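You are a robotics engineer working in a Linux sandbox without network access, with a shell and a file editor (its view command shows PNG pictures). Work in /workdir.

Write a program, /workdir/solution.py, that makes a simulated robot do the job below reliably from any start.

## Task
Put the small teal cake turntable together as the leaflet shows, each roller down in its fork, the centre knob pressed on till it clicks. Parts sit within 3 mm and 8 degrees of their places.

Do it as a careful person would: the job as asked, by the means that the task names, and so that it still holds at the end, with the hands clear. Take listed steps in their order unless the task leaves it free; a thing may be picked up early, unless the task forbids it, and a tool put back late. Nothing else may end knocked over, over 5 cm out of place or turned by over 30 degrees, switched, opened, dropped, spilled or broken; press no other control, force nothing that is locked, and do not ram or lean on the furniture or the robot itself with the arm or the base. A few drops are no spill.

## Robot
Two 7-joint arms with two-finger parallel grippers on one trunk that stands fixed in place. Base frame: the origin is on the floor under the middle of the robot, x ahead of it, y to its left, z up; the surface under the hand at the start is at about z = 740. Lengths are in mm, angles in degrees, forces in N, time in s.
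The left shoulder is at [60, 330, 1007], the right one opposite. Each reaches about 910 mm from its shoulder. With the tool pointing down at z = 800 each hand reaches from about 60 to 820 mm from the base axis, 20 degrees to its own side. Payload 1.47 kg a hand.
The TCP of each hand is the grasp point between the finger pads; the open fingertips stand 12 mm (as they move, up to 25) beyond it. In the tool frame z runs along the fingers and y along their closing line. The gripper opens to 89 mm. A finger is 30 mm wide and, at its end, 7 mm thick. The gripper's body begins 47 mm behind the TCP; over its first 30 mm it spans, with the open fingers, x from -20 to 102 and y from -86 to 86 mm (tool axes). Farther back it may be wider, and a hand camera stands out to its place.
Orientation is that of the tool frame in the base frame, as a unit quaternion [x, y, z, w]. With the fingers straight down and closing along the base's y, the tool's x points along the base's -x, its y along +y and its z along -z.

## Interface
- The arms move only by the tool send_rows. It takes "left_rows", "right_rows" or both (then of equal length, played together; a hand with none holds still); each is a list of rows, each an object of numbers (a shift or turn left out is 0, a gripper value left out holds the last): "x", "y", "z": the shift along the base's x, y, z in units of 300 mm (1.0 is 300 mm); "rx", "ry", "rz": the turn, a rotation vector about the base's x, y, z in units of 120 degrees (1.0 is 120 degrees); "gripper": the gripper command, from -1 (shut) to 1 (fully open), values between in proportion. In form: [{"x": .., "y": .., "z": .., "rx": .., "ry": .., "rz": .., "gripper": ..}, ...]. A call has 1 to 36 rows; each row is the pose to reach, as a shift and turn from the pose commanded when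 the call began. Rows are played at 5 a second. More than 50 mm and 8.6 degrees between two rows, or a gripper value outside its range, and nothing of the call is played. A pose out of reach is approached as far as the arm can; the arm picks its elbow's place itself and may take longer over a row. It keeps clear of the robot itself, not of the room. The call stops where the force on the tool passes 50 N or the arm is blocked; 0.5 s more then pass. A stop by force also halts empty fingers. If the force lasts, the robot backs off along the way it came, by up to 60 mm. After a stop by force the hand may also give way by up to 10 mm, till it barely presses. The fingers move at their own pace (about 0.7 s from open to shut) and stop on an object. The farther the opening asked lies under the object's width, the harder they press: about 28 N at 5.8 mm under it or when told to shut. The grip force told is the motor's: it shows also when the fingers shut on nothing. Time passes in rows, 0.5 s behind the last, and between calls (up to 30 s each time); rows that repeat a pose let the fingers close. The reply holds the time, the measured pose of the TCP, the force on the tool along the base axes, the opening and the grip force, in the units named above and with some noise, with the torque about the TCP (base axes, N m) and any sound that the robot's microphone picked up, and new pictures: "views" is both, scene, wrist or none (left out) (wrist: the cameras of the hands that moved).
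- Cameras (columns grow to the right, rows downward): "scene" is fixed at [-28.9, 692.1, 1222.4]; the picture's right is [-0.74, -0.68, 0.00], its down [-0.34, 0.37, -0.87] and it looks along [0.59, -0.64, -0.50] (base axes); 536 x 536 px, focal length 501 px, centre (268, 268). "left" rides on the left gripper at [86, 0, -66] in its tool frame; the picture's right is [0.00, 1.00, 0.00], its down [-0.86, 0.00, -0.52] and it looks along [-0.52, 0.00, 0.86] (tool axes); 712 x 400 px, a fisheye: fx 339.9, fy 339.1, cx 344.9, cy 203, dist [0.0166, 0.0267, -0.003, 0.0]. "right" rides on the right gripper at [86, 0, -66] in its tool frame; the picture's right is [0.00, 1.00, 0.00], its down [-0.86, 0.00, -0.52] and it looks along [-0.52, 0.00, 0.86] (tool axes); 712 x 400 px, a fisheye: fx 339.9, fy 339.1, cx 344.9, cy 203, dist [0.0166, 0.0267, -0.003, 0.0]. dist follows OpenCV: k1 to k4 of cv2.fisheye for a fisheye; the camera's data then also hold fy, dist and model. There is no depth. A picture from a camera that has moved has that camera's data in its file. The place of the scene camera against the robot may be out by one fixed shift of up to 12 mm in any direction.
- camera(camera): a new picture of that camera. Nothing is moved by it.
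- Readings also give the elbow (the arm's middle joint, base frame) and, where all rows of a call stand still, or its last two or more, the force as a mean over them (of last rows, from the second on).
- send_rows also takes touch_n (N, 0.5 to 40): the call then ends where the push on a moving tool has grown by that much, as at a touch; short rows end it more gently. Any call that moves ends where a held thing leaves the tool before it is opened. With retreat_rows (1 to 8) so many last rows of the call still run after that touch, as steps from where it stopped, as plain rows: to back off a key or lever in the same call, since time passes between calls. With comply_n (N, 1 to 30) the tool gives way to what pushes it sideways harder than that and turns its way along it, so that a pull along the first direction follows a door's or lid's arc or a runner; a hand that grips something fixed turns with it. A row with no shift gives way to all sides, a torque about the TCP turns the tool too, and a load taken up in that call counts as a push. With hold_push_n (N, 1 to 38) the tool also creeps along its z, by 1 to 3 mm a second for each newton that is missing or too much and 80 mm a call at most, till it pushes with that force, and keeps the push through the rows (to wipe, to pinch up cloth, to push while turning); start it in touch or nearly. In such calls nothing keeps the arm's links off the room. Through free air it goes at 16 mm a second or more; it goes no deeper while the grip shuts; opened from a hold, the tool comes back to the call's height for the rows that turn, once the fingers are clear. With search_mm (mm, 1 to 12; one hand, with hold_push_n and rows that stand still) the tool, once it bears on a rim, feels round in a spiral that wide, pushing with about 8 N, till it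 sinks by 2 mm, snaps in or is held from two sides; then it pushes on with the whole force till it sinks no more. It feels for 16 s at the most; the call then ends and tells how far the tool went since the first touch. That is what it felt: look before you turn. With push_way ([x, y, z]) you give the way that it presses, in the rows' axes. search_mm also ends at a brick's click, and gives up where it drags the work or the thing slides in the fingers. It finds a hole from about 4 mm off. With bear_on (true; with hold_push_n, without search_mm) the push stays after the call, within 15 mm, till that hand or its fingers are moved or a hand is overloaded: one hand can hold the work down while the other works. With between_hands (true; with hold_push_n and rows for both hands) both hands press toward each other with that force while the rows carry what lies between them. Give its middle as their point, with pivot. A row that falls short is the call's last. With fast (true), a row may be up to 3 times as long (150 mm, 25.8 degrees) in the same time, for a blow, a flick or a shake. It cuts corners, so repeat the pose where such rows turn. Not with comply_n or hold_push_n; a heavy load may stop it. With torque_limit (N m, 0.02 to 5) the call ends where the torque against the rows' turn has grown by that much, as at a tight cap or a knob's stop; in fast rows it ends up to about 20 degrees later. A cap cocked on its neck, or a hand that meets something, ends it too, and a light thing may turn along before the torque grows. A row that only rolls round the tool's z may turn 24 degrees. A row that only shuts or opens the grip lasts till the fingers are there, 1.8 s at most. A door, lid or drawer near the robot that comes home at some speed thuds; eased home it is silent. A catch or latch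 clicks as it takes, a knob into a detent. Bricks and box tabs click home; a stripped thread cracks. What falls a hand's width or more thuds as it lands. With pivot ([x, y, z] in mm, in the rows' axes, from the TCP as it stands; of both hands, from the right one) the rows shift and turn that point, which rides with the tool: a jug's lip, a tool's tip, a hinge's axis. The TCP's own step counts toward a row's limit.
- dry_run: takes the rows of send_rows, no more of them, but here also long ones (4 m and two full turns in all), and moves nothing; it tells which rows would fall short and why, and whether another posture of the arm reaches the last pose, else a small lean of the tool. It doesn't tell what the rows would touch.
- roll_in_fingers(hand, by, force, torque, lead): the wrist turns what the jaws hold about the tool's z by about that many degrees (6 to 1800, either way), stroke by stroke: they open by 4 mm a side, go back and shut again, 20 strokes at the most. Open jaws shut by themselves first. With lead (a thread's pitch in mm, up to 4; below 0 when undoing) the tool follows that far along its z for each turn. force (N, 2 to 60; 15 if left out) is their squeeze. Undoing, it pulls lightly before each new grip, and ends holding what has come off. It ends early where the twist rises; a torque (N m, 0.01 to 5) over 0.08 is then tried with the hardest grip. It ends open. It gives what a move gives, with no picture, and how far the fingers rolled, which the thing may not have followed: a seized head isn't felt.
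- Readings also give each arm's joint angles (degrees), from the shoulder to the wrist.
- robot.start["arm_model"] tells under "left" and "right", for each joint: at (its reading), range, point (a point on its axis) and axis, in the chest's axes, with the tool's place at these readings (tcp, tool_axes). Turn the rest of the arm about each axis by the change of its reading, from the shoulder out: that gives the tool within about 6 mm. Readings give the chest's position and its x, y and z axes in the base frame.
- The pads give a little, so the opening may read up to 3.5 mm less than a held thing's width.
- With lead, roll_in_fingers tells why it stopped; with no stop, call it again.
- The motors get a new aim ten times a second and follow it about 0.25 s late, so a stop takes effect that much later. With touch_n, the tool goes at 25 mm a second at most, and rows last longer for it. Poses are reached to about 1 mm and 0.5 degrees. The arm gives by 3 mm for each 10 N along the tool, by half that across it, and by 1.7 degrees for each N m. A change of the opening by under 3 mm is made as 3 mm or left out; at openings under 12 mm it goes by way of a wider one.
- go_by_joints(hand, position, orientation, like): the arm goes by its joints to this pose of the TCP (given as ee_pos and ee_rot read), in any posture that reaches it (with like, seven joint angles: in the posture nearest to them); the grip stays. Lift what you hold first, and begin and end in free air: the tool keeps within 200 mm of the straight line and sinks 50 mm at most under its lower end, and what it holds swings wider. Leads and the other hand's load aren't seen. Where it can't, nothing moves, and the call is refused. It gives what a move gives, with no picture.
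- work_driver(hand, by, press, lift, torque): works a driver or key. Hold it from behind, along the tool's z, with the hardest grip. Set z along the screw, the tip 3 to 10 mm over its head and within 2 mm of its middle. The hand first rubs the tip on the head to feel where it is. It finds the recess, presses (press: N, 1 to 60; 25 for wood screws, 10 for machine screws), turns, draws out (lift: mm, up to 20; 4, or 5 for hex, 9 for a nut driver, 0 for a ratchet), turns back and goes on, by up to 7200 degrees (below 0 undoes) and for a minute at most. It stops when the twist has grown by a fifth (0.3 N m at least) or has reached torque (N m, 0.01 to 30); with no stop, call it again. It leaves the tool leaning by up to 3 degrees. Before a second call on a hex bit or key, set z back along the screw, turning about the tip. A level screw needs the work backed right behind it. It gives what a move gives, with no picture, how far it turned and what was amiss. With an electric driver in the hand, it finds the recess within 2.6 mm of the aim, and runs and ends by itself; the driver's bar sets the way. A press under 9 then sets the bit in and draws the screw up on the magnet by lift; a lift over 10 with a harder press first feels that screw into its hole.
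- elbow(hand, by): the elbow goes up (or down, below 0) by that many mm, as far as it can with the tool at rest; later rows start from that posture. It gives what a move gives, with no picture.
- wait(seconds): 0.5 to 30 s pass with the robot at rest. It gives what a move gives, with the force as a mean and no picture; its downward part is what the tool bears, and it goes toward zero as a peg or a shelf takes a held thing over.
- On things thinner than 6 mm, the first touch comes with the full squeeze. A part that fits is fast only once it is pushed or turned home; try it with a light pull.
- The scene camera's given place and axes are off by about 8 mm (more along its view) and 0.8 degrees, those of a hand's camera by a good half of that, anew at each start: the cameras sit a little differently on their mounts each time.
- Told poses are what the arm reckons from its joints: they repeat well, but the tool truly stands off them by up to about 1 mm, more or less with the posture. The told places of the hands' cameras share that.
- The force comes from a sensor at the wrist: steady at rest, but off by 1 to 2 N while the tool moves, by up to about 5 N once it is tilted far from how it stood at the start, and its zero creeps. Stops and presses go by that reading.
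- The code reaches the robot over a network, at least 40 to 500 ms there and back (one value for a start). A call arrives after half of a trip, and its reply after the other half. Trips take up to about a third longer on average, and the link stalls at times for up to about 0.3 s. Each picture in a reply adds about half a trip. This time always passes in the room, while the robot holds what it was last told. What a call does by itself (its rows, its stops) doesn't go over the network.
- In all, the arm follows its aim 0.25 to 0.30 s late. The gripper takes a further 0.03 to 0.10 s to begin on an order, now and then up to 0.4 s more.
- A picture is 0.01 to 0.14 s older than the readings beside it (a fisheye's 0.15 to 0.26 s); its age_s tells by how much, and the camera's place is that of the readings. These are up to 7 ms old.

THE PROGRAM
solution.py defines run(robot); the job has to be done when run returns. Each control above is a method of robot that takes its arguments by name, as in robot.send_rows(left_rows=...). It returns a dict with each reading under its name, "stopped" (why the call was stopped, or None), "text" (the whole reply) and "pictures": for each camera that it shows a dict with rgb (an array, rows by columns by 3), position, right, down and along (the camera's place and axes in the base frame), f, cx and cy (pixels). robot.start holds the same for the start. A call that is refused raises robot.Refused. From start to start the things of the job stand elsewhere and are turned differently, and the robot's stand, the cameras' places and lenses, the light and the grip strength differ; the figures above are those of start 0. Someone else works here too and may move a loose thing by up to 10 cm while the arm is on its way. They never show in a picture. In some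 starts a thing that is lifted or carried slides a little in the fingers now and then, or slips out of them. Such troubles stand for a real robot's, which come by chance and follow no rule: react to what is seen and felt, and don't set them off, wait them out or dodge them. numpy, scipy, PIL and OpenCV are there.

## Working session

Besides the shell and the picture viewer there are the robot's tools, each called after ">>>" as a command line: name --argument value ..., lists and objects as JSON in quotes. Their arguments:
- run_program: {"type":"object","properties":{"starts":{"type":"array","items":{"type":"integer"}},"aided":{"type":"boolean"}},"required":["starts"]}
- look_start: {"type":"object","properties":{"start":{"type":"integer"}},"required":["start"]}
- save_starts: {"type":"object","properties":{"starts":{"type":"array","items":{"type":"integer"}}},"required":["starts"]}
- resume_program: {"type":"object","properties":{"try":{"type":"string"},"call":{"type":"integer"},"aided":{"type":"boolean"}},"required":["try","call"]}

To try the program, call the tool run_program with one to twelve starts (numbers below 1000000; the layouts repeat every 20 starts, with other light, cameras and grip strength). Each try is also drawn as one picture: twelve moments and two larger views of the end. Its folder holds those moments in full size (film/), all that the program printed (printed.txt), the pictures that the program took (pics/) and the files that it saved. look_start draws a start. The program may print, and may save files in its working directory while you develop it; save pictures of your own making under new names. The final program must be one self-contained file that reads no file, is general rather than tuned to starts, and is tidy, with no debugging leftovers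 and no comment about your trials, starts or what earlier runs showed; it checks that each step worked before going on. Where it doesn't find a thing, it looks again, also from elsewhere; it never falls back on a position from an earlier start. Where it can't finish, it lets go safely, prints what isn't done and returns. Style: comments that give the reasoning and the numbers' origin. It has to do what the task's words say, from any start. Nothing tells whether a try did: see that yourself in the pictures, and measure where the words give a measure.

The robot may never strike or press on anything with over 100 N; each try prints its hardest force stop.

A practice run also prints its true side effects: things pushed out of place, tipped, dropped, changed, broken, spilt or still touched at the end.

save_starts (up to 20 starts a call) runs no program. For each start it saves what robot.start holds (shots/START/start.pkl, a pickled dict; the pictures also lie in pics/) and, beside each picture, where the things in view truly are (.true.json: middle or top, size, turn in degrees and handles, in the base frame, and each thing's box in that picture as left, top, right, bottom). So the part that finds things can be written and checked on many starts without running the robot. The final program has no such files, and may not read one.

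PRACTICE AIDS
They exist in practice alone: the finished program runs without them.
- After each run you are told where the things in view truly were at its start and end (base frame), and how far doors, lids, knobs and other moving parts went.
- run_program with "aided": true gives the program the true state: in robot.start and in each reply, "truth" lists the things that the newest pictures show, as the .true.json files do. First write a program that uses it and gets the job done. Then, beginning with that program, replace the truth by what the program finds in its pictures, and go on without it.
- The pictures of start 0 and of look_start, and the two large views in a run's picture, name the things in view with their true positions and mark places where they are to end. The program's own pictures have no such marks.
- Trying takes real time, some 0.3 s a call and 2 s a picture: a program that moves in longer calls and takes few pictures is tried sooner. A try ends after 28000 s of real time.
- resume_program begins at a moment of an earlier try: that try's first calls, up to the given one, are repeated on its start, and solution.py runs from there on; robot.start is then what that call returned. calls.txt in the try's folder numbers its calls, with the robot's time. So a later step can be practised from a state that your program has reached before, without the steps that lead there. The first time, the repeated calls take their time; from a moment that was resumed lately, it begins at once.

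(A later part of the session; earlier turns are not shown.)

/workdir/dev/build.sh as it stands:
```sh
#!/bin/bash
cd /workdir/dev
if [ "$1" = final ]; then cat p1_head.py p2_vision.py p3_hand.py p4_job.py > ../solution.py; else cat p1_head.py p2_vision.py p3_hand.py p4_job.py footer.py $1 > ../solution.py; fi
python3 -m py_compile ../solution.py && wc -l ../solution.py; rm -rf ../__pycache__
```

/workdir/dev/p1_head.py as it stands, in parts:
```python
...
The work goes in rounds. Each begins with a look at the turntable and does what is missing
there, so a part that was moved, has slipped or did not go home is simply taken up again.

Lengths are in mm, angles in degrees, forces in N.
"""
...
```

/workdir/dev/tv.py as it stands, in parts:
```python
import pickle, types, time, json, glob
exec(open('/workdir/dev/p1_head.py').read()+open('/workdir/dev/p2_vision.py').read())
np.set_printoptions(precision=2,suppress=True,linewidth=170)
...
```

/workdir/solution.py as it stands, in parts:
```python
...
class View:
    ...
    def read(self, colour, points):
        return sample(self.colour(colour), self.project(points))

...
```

View /workdir/runs/037_start142/film.png

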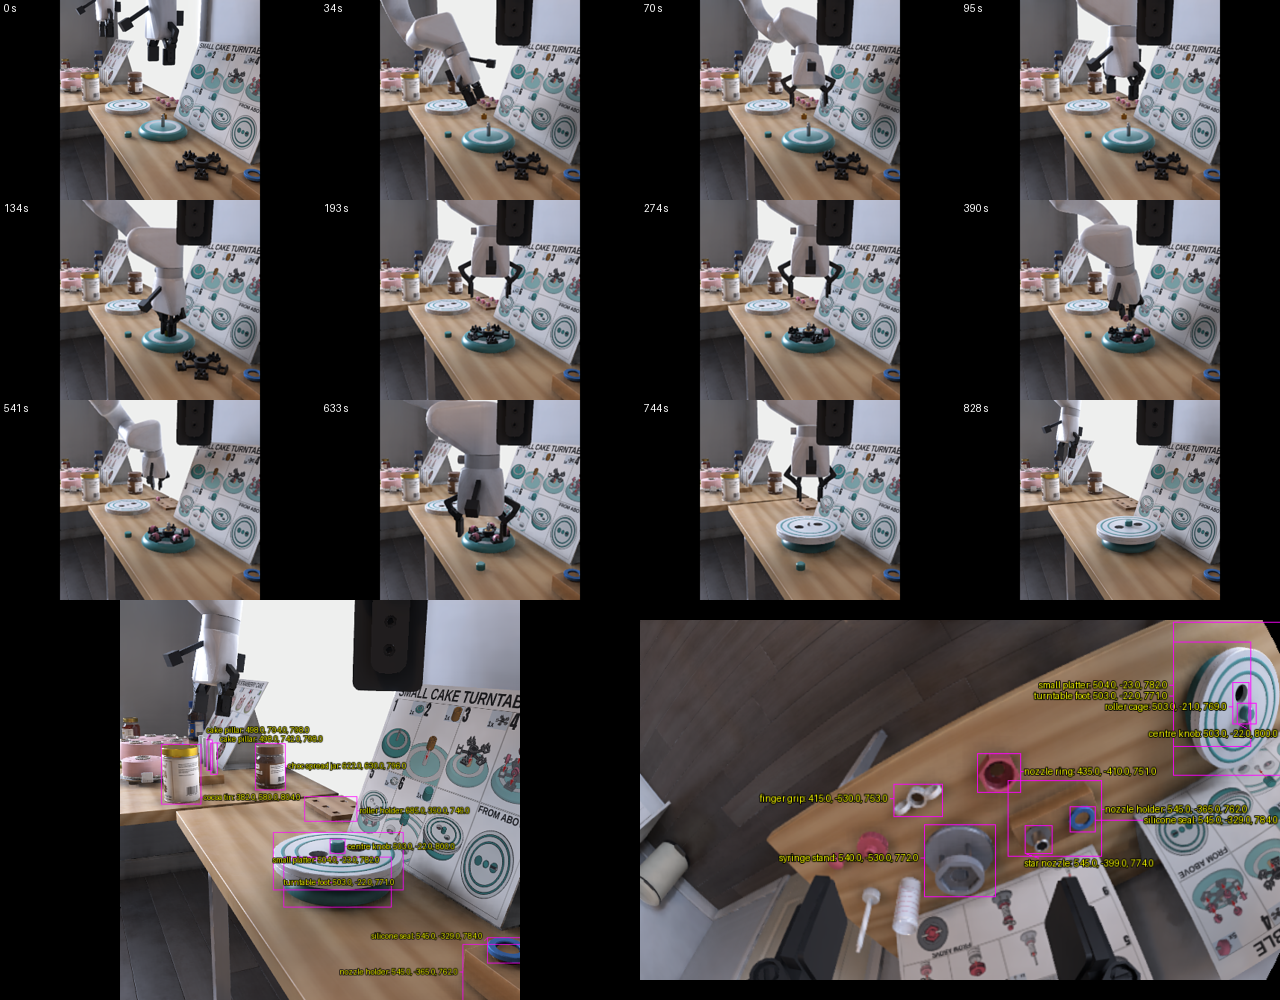

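```bash
cd /workdir && ls runs/037_start142 runs/037_start142/film | head -40; ls runs/037_start142/pics | wc -l; awk 'length>105 {print FILENAME": "FNR": "$0}' solution.py
```

```text
runs/037_start142:
calls.txt
film
film.png
pics
printed.txt
solution.py

runs/037_start142/film:
00_0s.png
01_34s.png
02_70s.png
03_95s.png
04_134s.png
05_193s.png
06_274s.png
07_390s.png
08_541s.png
09_633s.png
10_744s.png
11_828s.png
214
solution.py: 1059:             """Its length in steps that miss no leaflet; more where under 30 mm are left, or over a pit."""
```

```bash
cd /workdir && sed -n 1,12p runs/037_start142/calls.txt && ls runs/037_start142/pics | head -6 && cat > dev/cages.py <<'E'
import sys,glob,cv2,numpy as np
from scipy import ndimage
tiles=[]
for d in sorted(sum([glob.glob(f'/workdir/runs/{a}*') for a in sys.argv[1:]],[])):
    best=None
    for f in sorted(glob.glob(d+'/pics/*left.png'))[::-1]:
        im=cv2.imread(f).astype(np.float32); b,g,r=cv2.split(im+6)
        pink=3.3*(r+b-2*g)/(r+b+2*g+400)
        m=np.zeros(pink.shape,bool); m[60:330,200:500]=True
        lab,n=ndimage.label(ndimage.binary_opening((pink>0.14)&m,iterations=2))
        big=(np.bincount(lab.ravel())[1:]>120).sum()
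        c=im[170:230,310:380]; 
        if big>=5 and abs(np.mean(np.argwhere(lab>0),axis=0)-(200,345)).max()<35:
            best=f;break
    im=cv2.imread(best)[70:330,205:485] if best else np.zeros((260,280,3),np.uint8)
    im=cv2.resize(im,None,fx=1.2,fy=1.2,interpolation=cv2.INTER_CUBIC)
    cv2.putText(im,d.split('start')[1]+' '+(best.split('/')[-1][:3] if best else '-'),(4,18),0,0.6,(0,255,255),2)
    tiles.append(im)
while len(tiles)%5: tiles.append(tiles[0]*0)
cv2.imwrite('/workdir/dev/cages.png',np.vstack([np.hstack(tiles[i:i+5]) for i in range(0,len(tiles),5)]))
E
python3 dev/cages.py 037
```

```text
1 2.9 s send_rows
2 4.2 s go_by_joints
3 5.1 s send_rows
4 6.0 s send_rows
5 7.2 s wait
6 7.5 s camera
7 8.9 s send_rows
8 10.2 s wait
9 10.3 s camera
10 12.0 s send_rows
11 13.2 s wait
12 13.5 s camera
000_left.json
000_left.png
000_right.json
000_right.png
000_scene.json
000_scene.png
```

View /workdir/dev/cages.png

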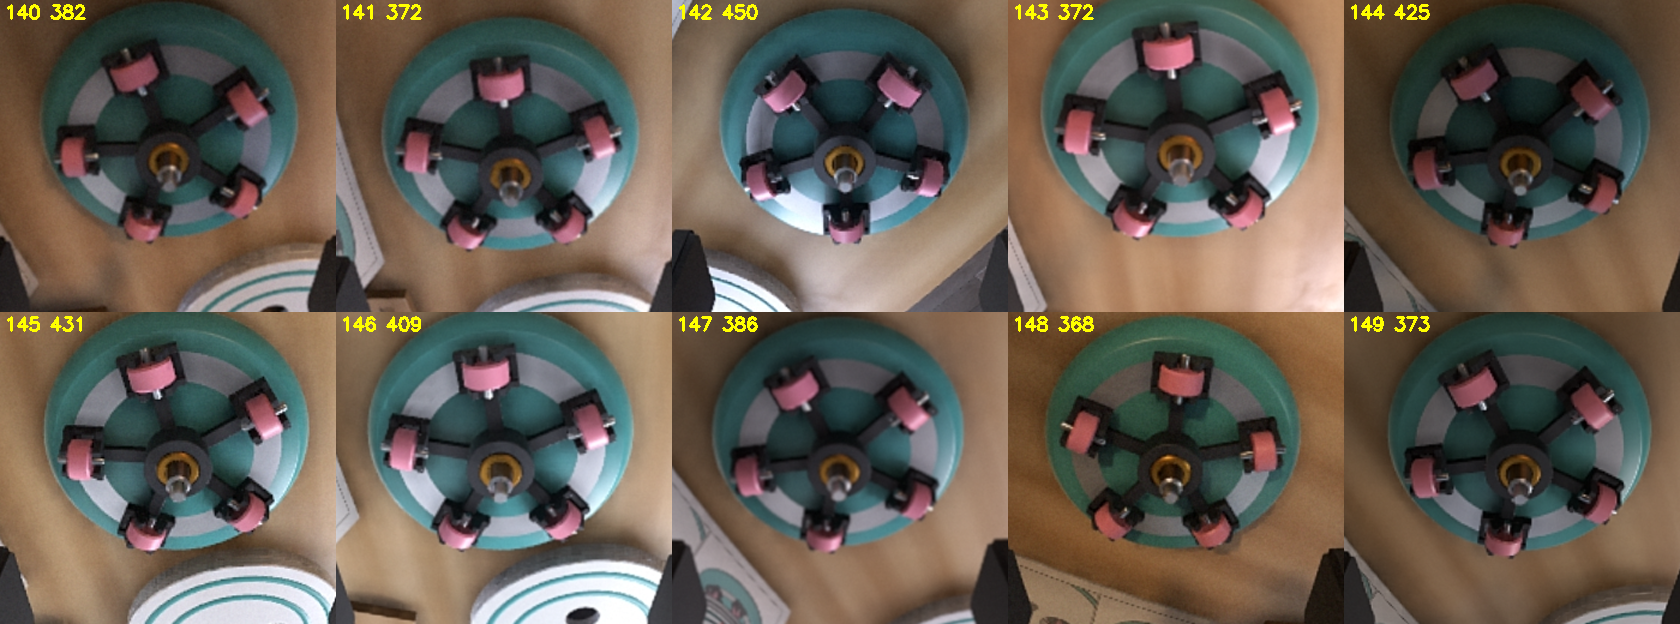

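```bash
cd /workdir && python3 - <<'E'
p='dev/p4_job.py'; s=open(p).read()
a='''            """Its length in steps that miss no leaflet; more where under 30 mm are left, or over a pit."""
'''
b='''            """Its length, and more where it comes within 30 mm of tall things or crosses a hole.
            The steps are 4 mm, so that the leaflet's thin edge can't lie unnoticed between two."""
'''
assert a in s; open(p,'w').write(s.replace(a,b))
p='dev/p1_head.py'; s=open(p).read()
a='''there, so a part that was moved, has slipped or did not go home is simply taken up again.
'''
b='''there, so a part that was moved, has slipped or did not go home is simply taken up again.
Between the rollers the cage is turned on its bush, which brings the next fork towards their holder.
'''
assert a in s; open(p,'w').write(s.replace(a,b))
E
dev/build.sh final && cp solution.py dev/final_v3.py && awk 'length>105' solution.py | wc -l; python3 -m pyflakes solution.py 2>&1 | head; grep -n -i -E "trial|run [0-9]|start [0-9]|debug|earlier run|open\(|import (os|pickle|json)" solution.py
```

```text
1526 ../solution.py
0
python3.13: No module named pyflakes
```

>>> run_program --starts '[150,151,152,153,154,155,156,157,158,159]'

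```text
start 150: the program ran to its end; ended at 784 s after 463 calls; force stops 0; side effects: none; picture: runs/038_start150/film.png
truly, at the start (base frame, mm): turntable foot middle [459.0, 53.0, 771.0], turned -4.0 degrees; bronze bush middle [588.0, 38.0, 749.0], turned -40.0 degrees; roller cage middle [482.0, -143.0, 749.0], turned 117.0 degrees; turntable roller middle [658.0, 448.0, 759.0], turned -98.0 degrees; turntable roller middle [651.0, 395.0, 759.0], turned -98.0 degrees; turntable roller middle [644.0, 341.0, 759.0], turned -98.0 degrees; turntable roller middle [712.0, 414.0, 759.0], turned -98.0 degrees; turntable roller middle [705.0, 360.0, 759.0], turned -98.0 degrees; small platter middle [476.0, 381.0, 749.0], turned 68.0 degrees; centre knob middle [475.0, 208.0, 747.0], turned 111.0 degrees; cocoa tin middle [382.0, 630.0, 804.0], turned -90.0 degrees; turntable leaflet middle [719.0, 75.0, 883.0], turned -90.0 degrees; silicone seal middle [545.0, -279.0, 784.0], turned -90.0 degrees; choc spread jar middle [622.0, 680.0, 796.0], turned -90.0 degrees; roller holder middle [680.0, 392.0, 746.0], turned -98.0 degrees; nozzle holder middle [545.0, -315.0, 762.0], turned -90.0 degrees
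truly, at the end (base frame, mm): turntable foot middle [460.0, 53.0, 771.0], turned -4.0 degrees; roller cage middle [458.0, 54.0, 769.0], turned 126.0 degrees; small platter middle [459.0, 53.0, 782.0], turned 10.0 degrees; centre knob middle [460.0, 53.0, 800.0], turned 92.0 degrees; cocoa tin middle [382.0, 630.0, 804.0], turned -90.0 degrees; finger grip middle [415.0, -480.0, 753.0], turned -90.0 degrees; nozzle ring middle [435.0, -360.0, 751.0], turned -90.0 degrees; roller holder middle [680.0, 392.0, 746.0], turned -98.0 degrees; star nozzle middle [545.0, -349.0, 774.0], turned -90.0 degrees; syringe stand middle [540.0, -480.0, 772.0], turned -90.0 degrees; silicone seal middle [545.0, -279.0, 784.0], turned -90.0 degrees; nozzle holder middle [545.0, -315.0, 762.0], turned -90.0 degrees; syringe leaflet middle [719.0, -480.0, 883.0], turned -90.0 degrees
Trying again: the platter is no longer there
The turntable is together.

start 151: the program ran to its end; ended at 799 s after 461 calls; force stops 0; side effects: none; picture: runs/038_start151/film.png
truly, at the start (base frame, mm): turntable foot middle [516.0, 80.0, 771.0], turned -80.0 degrees; bronze bush middle [382.0, 177.0, 749.0], turned -77.0 degrees; roller cage middle [516.0, -160.0, 749.0], turned 172.0 degrees; turntable roller middle [647.0, 419.0, 759.0], turned -89.0 degrees; turntable roller middle [647.0, 365.0, 759.0], turned -89.0 degrees; turntable roller middle [648.0, 311.0, 759.0], turned -89.0 degrees; turntable roller middle [705.0, 393.0, 759.0], turned -89.0 degrees; turntable roller middle [706.0, 339.0, 759.0], turned -89.0 degrees; small platter middle [488.0, 322.0, 749.0], turned -100.0 degrees; centre knob middle [608.0, -42.0, 747.0], turned 78.0 degrees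; turntable leaflet middle [719.0, 25.0, 883.0], turned -90.0 degrees; silicone seal middle [545.0, -329.0, 784.0], turned -90.0 degrees; cocoa tin middle [382.0, 580.0, 804.0], turned -90.0 degrees; nozzle holder middle [545.0, -365.0, 762.0], turned -90.0 degrees; star nozzle middle [545.0, -399.0, 774.0], turned -90.0 degrees; roller holder middle [676.0, 367.0, 746.0], turned -89.0 degrees
truly, at the end (base frame, mm): turntable foot middle [516.0, 80.0, 771.0], turned -80.0 degrees; roller cage middle [516.0, 79.0, 770.0], turned -88.0 degrees; small platter middle [516.0, 81.0, 782.0], turned -170.0 degrees; centre knob middle [516.0, 80.0, 800.0], turned 77.0 degrees; cocoa tin middle [382.0, 580.0, 804.0], turned -90.0 degrees; nozzle ring middle [435.0, -410.0, 751.0], turned -90.0 degrees; finger grip middle [415.0, -530.0, 753.0], turned -90.0 degrees; roller holder middle [676.0, 366.0, 746.0], turned -89.0 degrees; choc spread jar middle [622.0, 630.0, 796.0], turned -90.0 degrees; star nozzle middle [545.0, -399.0, 774.0], turned -90.0 degrees; silicone seal middle [545.0, -329.0, 784.0], turned -90.0 degrees; nozzle holder middle [545.0, -365.0, 762.0], turned -90.0 degrees; birthday candle middle [446.0, 728.0, 788.0], turned -90.0 degrees; syringe stand middle [540.0, -530.0, 772.0], turned -90.0 degrees; cake pillar middle [498.0, 742.0, 798.0], turned -90.0 degrees
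Trying again: the bush has slid in the fingers
Trying again: stopped in row 1 (left hand): the held thing left the tool; the commanded pose is now the measured one
Trying again: stopped in row 8 (left hand): the held thing left the tool; the commanded pose is now the measured one
The turntable is together.

start 152: the program ran to its end; ended at 743 s after 437 calls; force stops 0; side effects: none; picture: runs/038_start152/film.png
truly, at the start (base frame, mm): turntable foot middle [517.0, 87.0, 771.0], turned -82.0 degrees; bronze bush middle [394.0, 141.0, 749.0], turned 77.0 degrees; roller cage middle [465.0, -148.0, 749.0], turned -52.0 degrees; turntable roller middle [650.0, 429.0, 759.0], turned -94.0 degrees; turntable roller middle [646.0, 375.0, 759.0], turned -94.0 degrees; turntable roller middle [643.0, 321.0, 759.0], turned -94.0 degrees; turntable roller middle [706.0, 398.0, 759.0], turned -94.0 degrees; turntable roller middle [702.0, 345.0, 759.0], turned -94.0 degrees; small platter middle [493.0, 289.0, 749.0], turned -1.0 degrees; centre knob middle [582.0, 443.0, 747.0], turned -90.0 degrees; turntable leaflet middle [706.0, 17.0, 883.0], turned -91.0 degrees; silicone seal middle [545.0, -329.0, 784.0], turned -90.0 degrees; cocoa tin middle [382.0, 580.0, 804.0], turned -90.0 degrees; nozzle holder middle [545.0, -365.0, 762.0], turned -90.0 degrees; star nozzle middle [545.0, -399.0, 774.0], turned -90.0 degrees
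truly, at the end (base frame, mm): turntable foot middle [517.0, 87.0, 771.0], turned -82.0 degrees; roller cage middle [519.0, 87.0, 769.0], turned -18.0 degrees; turntable roller middle [487.0, 130.0, 771.0], turned -142.0 degrees; small platter middle [517.0, 87.0, 782.0], turned -40.0 degrees; centre knob middle [517.0, 87.0, 800.0], turned -130.0 degrees; cocoa tin middle [382.0, 580.0, 804.0], turned -90.0 degrees; nozzle ring middle [435.0, -410.0, 751.0], turned -90.0 degrees; finger grip middle [415.0, -530.0, 753.0], turned -90.0 degrees; roller holder middle [675.0, 374.0, 746.0], turned -94.0 degrees; star nozzle middle [545.0, -399.0, 774.0], turned -90.0 degrees; silicone seal middle [545.0, -329.0, 784.0], turned -90.0 degrees; nozzle holder middle [545.0, -365.0, 762.0], turned -90.0 degrees; syringe stand middle [540.0, -530.0, 772.0], turned -90.0 degrees
Trying again: the cage is no longer there
The turntable is together.

start 153: the program ran to its end; ended at 669 s after 412 calls; force stops 0; side effects: none; picture: runs/038_start153/film.png
truly, at the start (base frame, mm): turntable foot middle [427.0, 82.0, 771.0], turned -92.0 degrees; bronze bush middle [314.0, -19.0, 749.0], turned 170.0 degrees; roller cage middle [438.0, -120.0, 749.0], turned -6.0 degrees; turntable roller middle [530.0, 396.0, 759.0], turned -78.0 degrees; turntable roller middle [541.0, 344.0, 759.0], turned -78.0 degrees; turntable roller middle [553.0, 291.0, 759.0], turned -78.0 degrees; turntable roller middle [593.0, 382.0, 759.0], turned -78.0 degrees; turntable roller middle [604.0, 329.0, 759.0], turned -78.0 degrees; small platter middle [381.0, 357.0, 749.0], turned 95.0 degrees; centre knob middle [309.0, -83.0, 747.0], turned -46.0 degrees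; turntable leaflet middle [619.0, 25.0, 883.0], turned -90.0 degrees; cocoa tin middle [282.0, 580.0, 804.0], turned -90.0 degrees; roller holder middle [570.0, 351.0, 746.0], turned -78.0 degrees; choc spread jar middle [522.0, 630.0, 796.0], turned -90.0 degrees; silicone seal middle [445.0, -329.0, 784.0], turned -90.0 degrees; birthday candle middle [346.0, 728.0, 788.0], turned -90.0 degrees
truly, at the end (base frame, mm): turntable foot middle [427.0, 82.0, 771.0], turned -92.0 degrees; roller cage middle [427.0, 80.0, 769.0], turned -90.0 degrees; turntable roller middle [396.0, 124.0, 771.0], turned 35.0 degrees; small platter middle [427.0, 82.0, 782.0], turned 130.0 degrees; centre knob middle [427.0, 82.0, 800.0], turned -16.0 degrees; roller holder middle [569.0, 350.0, 746.0], turned -78.0 degrees; cocoa tin middle [282.0, 580.0, 804.0], turned -90.0 degrees; choc spread jar middle [522.0, 630.0, 796.0], turned -90.0 degrees; star nozzle middle [445.0, -399.0, 774.0], turned -90.0 degrees; nozzle ring middle [335.0, -410.0, 751.0], turned -90.0 degrees; silicone seal middle [445.0, -329.0, 784.0], turned -90.0 degrees; finger grip middle [315.0, -530.0, 753.0], turned -90.0 degrees; nozzle holder middle [445.0, -365.0, 762.0], turned -90.0 degrees; syringe stand middle [440.0, -530.0, 772.0], turned -90.0 degrees; syringe leaflet middle [619.0, -530.0, 883.0], turned -90.0 degrees; turntable leaflet middle [619.0, 25.0, 883.0], turned -90.0 degrees
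The turntable is together.

start 154: the program ran to its end; ended at 752 s after 401 calls; force stops 0; side effects: none; picture: runs/038_start154/film.png
truly, at the start (base frame, mm): turntable foot middle [517.0, 109.0, 771.0], turned -103.0 degrees; bronze bush middle [408.0, -30.0, 749.0], turned 25.0 degrees; roller cage middle [466.0, -164.0, 749.0], turned -50.0 degrees; turntable roller middle [656.0, 403.0, 759.0], turned -90.0 degrees; turntable roller middle [656.0, 349.0, 759.0], turned -90.0 degrees; turntable roller middle [656.0, 295.0, 759.0], turned -90.0 degrees; turntable roller middle [714.0, 376.0, 759.0], turned -90.0 degrees; turntable roller middle [714.0, 322.0, 759.0], turned -90.0 degrees; small platter middle [522.0, 352.0, 749.0], turned -178.0 degrees; centre knob middle [514.0, -37.0, 747.0], turned 90.0 degrees; turntable leaflet middle [719.0, 25.0, 883.0], turned -90.0 degrees; cocoa tin middle [382.0, 580.0, 804.0], turned -90.0 degrees; choc spread jar middle [622.0, 630.0, 796.0], turned -90.0 degrees; roller holder middle [685.0, 350.0, 746.0], turned -90.0 degrees; silicone seal middle [545.0, -329.0, 784.0], turned -90.0 degrees; birthday candle middle [446.0, 728.0, 788.0], turned -90.0 degrees
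truly, at the end (base frame, mm): turntable foot middle [517.0, 109.0, 771.0], turned -103.0 degrees; roller cage middle [518.0, 110.0, 769.0], turned 55.0 degrees; turntable roller middle [486.0, 151.0, 771.0], turned -142.0 degrees; small platter middle [518.0, 109.0, 782.0], turned 141.0 degrees; centre knob middle [517.0, 109.0, 800.0], turned 100.0 degrees; cocoa tin middle [382.0, 580.0, 804.0], turned -90.0 degrees; nozzle ring middle [435.0, -410.0, 751.0], turned -90.0 degrees; finger grip middle [415.0, -530.0, 753.0], turned -90.0 degrees; choc spread jar middle [622.0, 630.0, 796.0], turned -90.0 degrees; roller holder middle [685.0, 350.0, 746.0], turned -90.0 degrees; star nozzle middle [545.0, -399.0, 774.0], turned -90.0 degrees; silicone seal middle [545.0, -329.0, 784.0], turned -90.0 degrees; nozzle holder middle [545.0, -365.0, 762.0], turned -90.0 degrees; syringe stand middle [540.0, -530.0, 772.0], turned -90.0 degrees; syringe leaflet middle [719.0, -530.0, 883.0], turned -90.0 degrees
Trying again: the bush is no longer there
The turntable is together.

start 155: the program ran to its end; ended at 839 s after 453 calls; force stops 0; side effects: none; picture: runs/038_start155/film.png
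truly, at the start (base frame, mm): turntable foot middle [509.0, 58.0, 771.0], turned -80.0 degrees; bronze bush middle [384.0, 36.0, 749.0], turned -177.0 degrees; roller cage middle [433.0, -138.0, 749.0], turned 77.0 degrees; turntable roller middle [636.0, 387.0, 759.0], turned -88.0 degrees; turntable roller middle [638.0, 333.0, 759.0], turned -88.0 degrees; turntable roller middle [639.0, 279.0, 759.0], turned -88.0 degrees; turntable roller middle [695.0, 361.0, 759.0], turned -88.0 degrees; turntable roller middle [697.0, 307.0, 759.0], turned -88.0 degrees; small platter middle [490.0, 309.0, 749.0], turned -97.0 degrees; centre knob middle [381.0, 109.0, 747.0], turned -90.0 degrees; turntable leaflet middle [705.0, -9.0, 883.0], turned -93.0 degrees; cocoa tin middle [382.0, 580.0, 804.0], turned -90.0 degrees; silicone seal middle [545.0, -329.0, 784.0], turned -90.0 degrees; nozzle holder middle [545.0, -365.0, 762.0], turned -90.0 degrees; star nozzle middle [545.0, -399.0, 774.0], turned -90.0 degrees; nozzle ring middle [435.0, -410.0, 751.0], turned -90.0 degrees
truly, at the end (base frame, mm): turntable foot middle [509.0, 58.0, 771.0], turned -80.0 degrees; roller cage middle [507.0, 58.0, 769.0], turned -161.0 degrees; turntable roller middle [477.0, 100.0, 771.0], turned -140.0 degrees; small platter middle [508.0, 58.0, 782.0], turned 130.0 degrees; centre knob middle [509.0, 58.0, 800.0], turned -69.0 degrees; cocoa tin middle [382.0, 580.0, 804.0], turned -90.0 degrees; nozzle ring middle [435.0, -410.0, 751.0], turned -90.0 degrees; finger grip middle [415.0, -530.0, 753.0], turned -90.0 degrees; roller holder middle [667.0, 334.0, 746.0], turned -88.0 degrees; choc spread jar middle [622.0, 630.0, 796.0], turned -90.0 degrees; star nozzle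 middle [545.0, -399.0, 774.0], turned -90.0 degrees; silicone seal middle [545.0, -329.0, 784.0], turned -90.0 degrees; nozzle holder middle [545.0, -365.0, 762.0], turned -90.0 degrees; birthday candle middle [446.0, 728.0, 788.0], turned -90.0 degrees; syringe stand middle [540.0, -530.0, 772.0], turned -90.0 degrees; cake pillar middle [498.0, 742.0, 798.0], turned -90.0 degrees
Trying again: the knob is no longer there
The turntable is together.

start 156: the program ran to its end; ended at 743 s after 432 calls; force stops 0; side effects: none; picture: runs/038_start156/film.png
truly, at the start (base frame, mm): turntable foot middle [447.0, 112.0, 771.0], turned 89.0 degrees; bronze bush middle [566.0, 169.0, 749.0], turned 144.0 degrees; roller cage middle [512.0, -103.0, 749.0], turned 138.0 degrees; turntable roller middle [647.0, 405.0, 759.0], turned -83.0 degrees; turntable roller middle [653.0, 352.0, 759.0], turned -83.0 degrees; turntable roller middle [660.0, 298.0, 759.0], turned -83.0 degrees; turntable roller middle [708.0, 385.0, 759.0], turned -83.0 degrees; turntable roller middle [714.0, 332.0, 759.0], turned -83.0 degrees; small platter middle [485.0, 328.0, 749.0], turned 72.0 degrees; centre knob middle [378.0, -62.0, 747.0], turned -156.0 degrees; turntable leaflet middle [706.0, 48.0, 883.0], turned -89.0 degrees; silicone seal middle [545.0, -279.0, 784.0], turned -90.0 degrees; nozzle holder middle [545.0, -315.0, 762.0], turned -90.0 degrees; cocoa tin middle [382.0, 630.0, 804.0], turned -90.0 degrees; star nozzle middle [545.0, -349.0, 774.0], turned -90.0 degrees; roller holder middle [682.0, 356.0, 746.0], turned -83.0 degrees
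truly, at the end (base frame, mm): turntable foot middle [447.0, 112.0, 771.0], turned 89.0 degrees; roller cage middle [446.0, 111.0, 769.0], turned -161.0 degrees; turntable roller middle [415.0, 154.0, 771.0], turned -140.0 degrees; small platter middle [447.0, 111.0, 782.0], turned -40.0 degrees; centre knob middle [447.0, 112.0, 800.0], turned -135.0 degrees; cocoa tin middle [382.0, 630.0, 804.0], turned -90.0 degrees; finger grip middle [415.0, -480.0, 753.0], turned -90.0 degrees; nozzle ring middle [435.0, -360.0, 751.0], turned -90.0 degrees; roller holder middle [682.0, 356.0, 746.0], turned -83.0 degrees; star nozzle middle [545.0, -349.0, 774.0], turned -90.0 degrees; syringe stand middle [540.0, -480.0, 772.0], turned -90.0 degrees; silicone seal middle [545.0, -279.0, 784.0], turned -90.0 degrees; choc spread jar middle [622.0, 680.0, 796.0], turned -90.0 degrees; nozzle holder middle [545.0, -315.0, 762.0], turned -90.0 degrees; syringe leaflet middle [719.0, -480.0, 883.0], turned -90.0 degrees
Trying again: the cage is no longer there
The turntable is together.

start 157: the program ran to its end; ended at 724 s after 448 calls; force stops 0; side effects: none; picture: runs/038_start157/film.png
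truly, at the start (base frame, mm): turntable foot middle [492.0, 98.0, 771.0], turned -85.0 degrees; bronze bush middle [416.0, -142.0, 749.0], turned -99.0 degrees; roller cage middle [542.0, -119.0, 749.0], turned -25.0 degrees; turntable roller middle [667.0, 390.0, 759.0], turned -91.0 degrees; turntable roller middle [666.0, 336.0, 759.0], turned -91.0 degrees; turntable roller middle [665.0, 282.0, 759.0], turned -91.0 degrees; turntable roller middle [724.0, 362.0, 759.0], turned -91.0 degrees; turntable roller middle [724.0, 308.0, 759.0], turned -91.0 degrees; small platter middle [518.0, 326.0, 749.0], turned -89.0 degrees; centre knob middle [373.0, 163.0, 747.0], turned -90.0 degrees; cocoa tin middle [382.0, 580.0, 804.0], turned -90.0 degrees; turntable leaflet middle [719.0, 25.0, 883.0], turned -90.0 degrees; silicone seal middle [545.0, -329.0, 784.0], turned -90.0 degrees; roller holder middle [695.0, 336.0, 746.0], turned -91.0 degrees; choc spread jar middle [622.0, 630.0, 796.0], turned -90.0 degrees
truly, at the end (base frame, mm): turntable foot middle [492.0, 98.0, 771.0], turned -85.0 degrees; roller cage middle [493.0, 96.0, 769.0], turned -90.0 degrees; turntable roller middle [463.0, 140.0, 771.0], turned 35.0 degrees; small platter middle [493.0, 98.0, 782.0], turned 140.0 degrees; centre knob middle [492.0, 98.0, 800.0], turned -90.0 degrees; cocoa tin middle [382.0, 580.0, 804.0], turned -90.0 degrees; nozzle ring middle [435.0, -410.0, 751.0], turned -90.0 degrees; finger grip middle [415.0, -530.0, 753.0], turned -90.0 degrees; choc spread jar middle [622.0, 630.0, 796.0], turned -90.0 degrees; star nozzle middle [545.0, -399.0, 774.0], turned -90.0 degrees; roller holder middle [695.0, 336.0, 746.0], turned -91.0 degrees; silicone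 seal middle [545.0, -329.0, 784.0], turned -90.0 degrees; nozzle holder middle [545.0, -365.0, 762.0], turned -90.0 degrees; syringe stand middle [540.0, -530.0, 772.0], turned -90.0 degrees; syringe leaflet middle [719.0, -530.0, 883.0], turned -90.0 degrees
Trying again: the roller does not go in
Trying again: the platter has slipped out
The turntable is together.

start 158: the program ran to its end; ended at 812 s after 443 calls; force stops 0; side effects: none; picture: runs/038_start158/film.png
truly, at the start (base frame, mm): turntable foot middle [511.0, 159.0, 771.0], turned -91.0 degrees; bronze bush middle [386.0, 262.0, 749.0], turned 130.0 degrees; roller cage middle [484.0, -66.0, 749.0], turned -84.0 degrees; turntable roller middle [661.0, 437.0, 759.0], turned -90.0 degrees; turntable roller middle [661.0, 383.0, 759.0], turned -90.0 degrees; turntable roller middle [660.0, 329.0, 759.0], turned -90.0 degrees; turntable roller middle [719.0, 410.0, 759.0], turned -90.0 degrees; turntable roller middle [718.0, 356.0, 759.0], turned -90.0 degrees; small platter middle [499.0, 415.0, 749.0], turned 164.0 degrees; centre knob middle [543.0, 268.0, 747.0], turned -179.0 degrees; turntable leaflet middle [706.0, 18.0, 883.0], turned -88.0 degrees; cocoa tin middle [382.0, 630.0, 804.0], turned -90.0 degrees; silicone seal middle [545.0, -279.0, 784.0], turned -90.0 degrees; nozzle holder middle [545.0, -315.0, 762.0], turned -90.0 degrees; star nozzle middle [545.0, -349.0, 774.0], turned -90.0 degrees; choc spread jar middle [622.0, 680.0, 796.0], turned -90.0 degrees
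truly, at the end (base frame, mm): turntable foot middle [485.0, 109.0, 771.0], turned -94.0 degrees; roller cage middle [484.0, 109.0, 769.0], turned -161.0 degrees; turntable roller middle [454.0, 151.0, 771.0], turned 35.0 degrees; small platter middle [485.0, 109.0, 782.0], turned 140.0 degrees; centre knob middle [485.0, 109.0, 800.0], turned 163.0 degrees; cocoa tin middle [382.0, 630.0, 804.0], turned -90.0 degrees; finger grip middle [415.0, -480.0, 753.0], turned -90.0 degrees; nozzle ring middle [435.0, -360.0, 751.0], turned -90.0 degrees; roller holder middle [690.0, 384.0, 746.0], turned -91.0 degrees; star nozzle middle [545.0, -349.0, 774.0], turned -90.0 degrees; syringe stand middle [540.0, -480.0, 772.0], turned -90.0 degrees; silicone seal middle [545.0, -279.0, 784.0], turned -90.0 degrees; choc spread jar middle [622.0, 680.0, 796.0], turned -90.0 degrees; nozzle holder middle [545.0, -315.0, 762.0], turned -90.0 degrees; birthday candle middle [446.0, 778.0, 788.0], turned -90.0 degrees; syringe leaflet middle [719.0, -480.0, 883.0], turned -90.0 degrees
Looking again: the pictures of the foot do not agree
The turntable is together.

start 159: the program ran to its end; ended at 790 s after 405 calls; force stops 0; side effects: none; picture: runs/038_start159/film.png
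truly, at the start (base frame, mm): turntable foot middle [414.0, 118.0, 771.0], turned -109.0 degrees; bronze bush middle [273.0, -162.0, 749.0], turned 86.0 degrees; roller cage middle [403.0, -94.0, 749.0], turned -50.0 degrees; turntable roller middle [533.0, 386.0, 759.0], turned -94.0 degrees; turntable roller middle [529.0, 332.0, 759.0], turned -94.0 degrees; turntable roller middle [526.0, 278.0, 759.0], turned -94.0 degrees; turntable roller middle [589.0, 355.0, 759.0], turned -94.0 degrees; turntable roller middle [585.0, 301.0, 759.0], turned -94.0 degrees; small platter middle [376.0, 391.0, 749.0], turned -175.0 degrees; centre knob middle [267.0, 69.0, 747.0], turned 41.0 degrees; turntable leaflet middle [619.0, 25.0, 883.0], turned -90.0 degrees; cocoa tin middle [282.0, 580.0, 804.0], turned -90.0 degrees; choc spread jar middle [522.0, 630.0, 796.0], turned -90.0 degrees; roller holder middle [558.0, 331.0, 746.0], turned -94.0 degrees; birthday candle middle [346.0, 728.0, 788.0], turned -90.0 degrees; cake pillar middle [398.0, 742.0, 798.0], turned -90.0 degrees
truly, at the end (base frame, mm): turntable foot middle [414.0, 118.0, 771.0], turned -109.0 degrees; roller cage middle [416.0, 119.0, 769.0], turned 56.0 degrees; turntable roller middle [383.0, 159.0, 771.0], turned 40.0 degrees; small platter middle [415.0, 118.0, 782.0], turned 141.0 degrees; centre knob middle [414.0, 118.0, 800.0], turned 57.0 degrees; roller holder middle [558.0, 330.0, 746.0], turned -94.0 degrees; cocoa tin middle [282.0, 580.0, 804.0], turned -90.0 degrees; choc spread jar middle [522.0, 630.0, 796.0], turned -90.0 degrees; star nozzle middle [445.0, -399.0, 774.0], turned -90.0 degrees; nozzle ring middle [335.0, -410.0, 751.0], turned -90.0 degrees; silicone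 seal middle [445.0, -329.0, 784.0], turned -90.0 degrees; finger grip middle [315.0, -530.0, 753.0], turned -90.0 degrees; nozzle holder middle [445.0, -365.0, 762.0], turned -90.0 degrees; syringe stand middle [440.0, -530.0, 772.0], turned -90.0 degrees; syringe leaflet middle [619.0, -530.0, 883.0], turned -90.0 degrees; birthday candle middle [346.0, 728.0, 788.0], turned -90.0 degrees
The turntable is together.
```

```bash
cd /workdir && python3 dev/cages.py 038; cmp solution.py runs/038_start159/solution.py && echo same
```

```text
same
```

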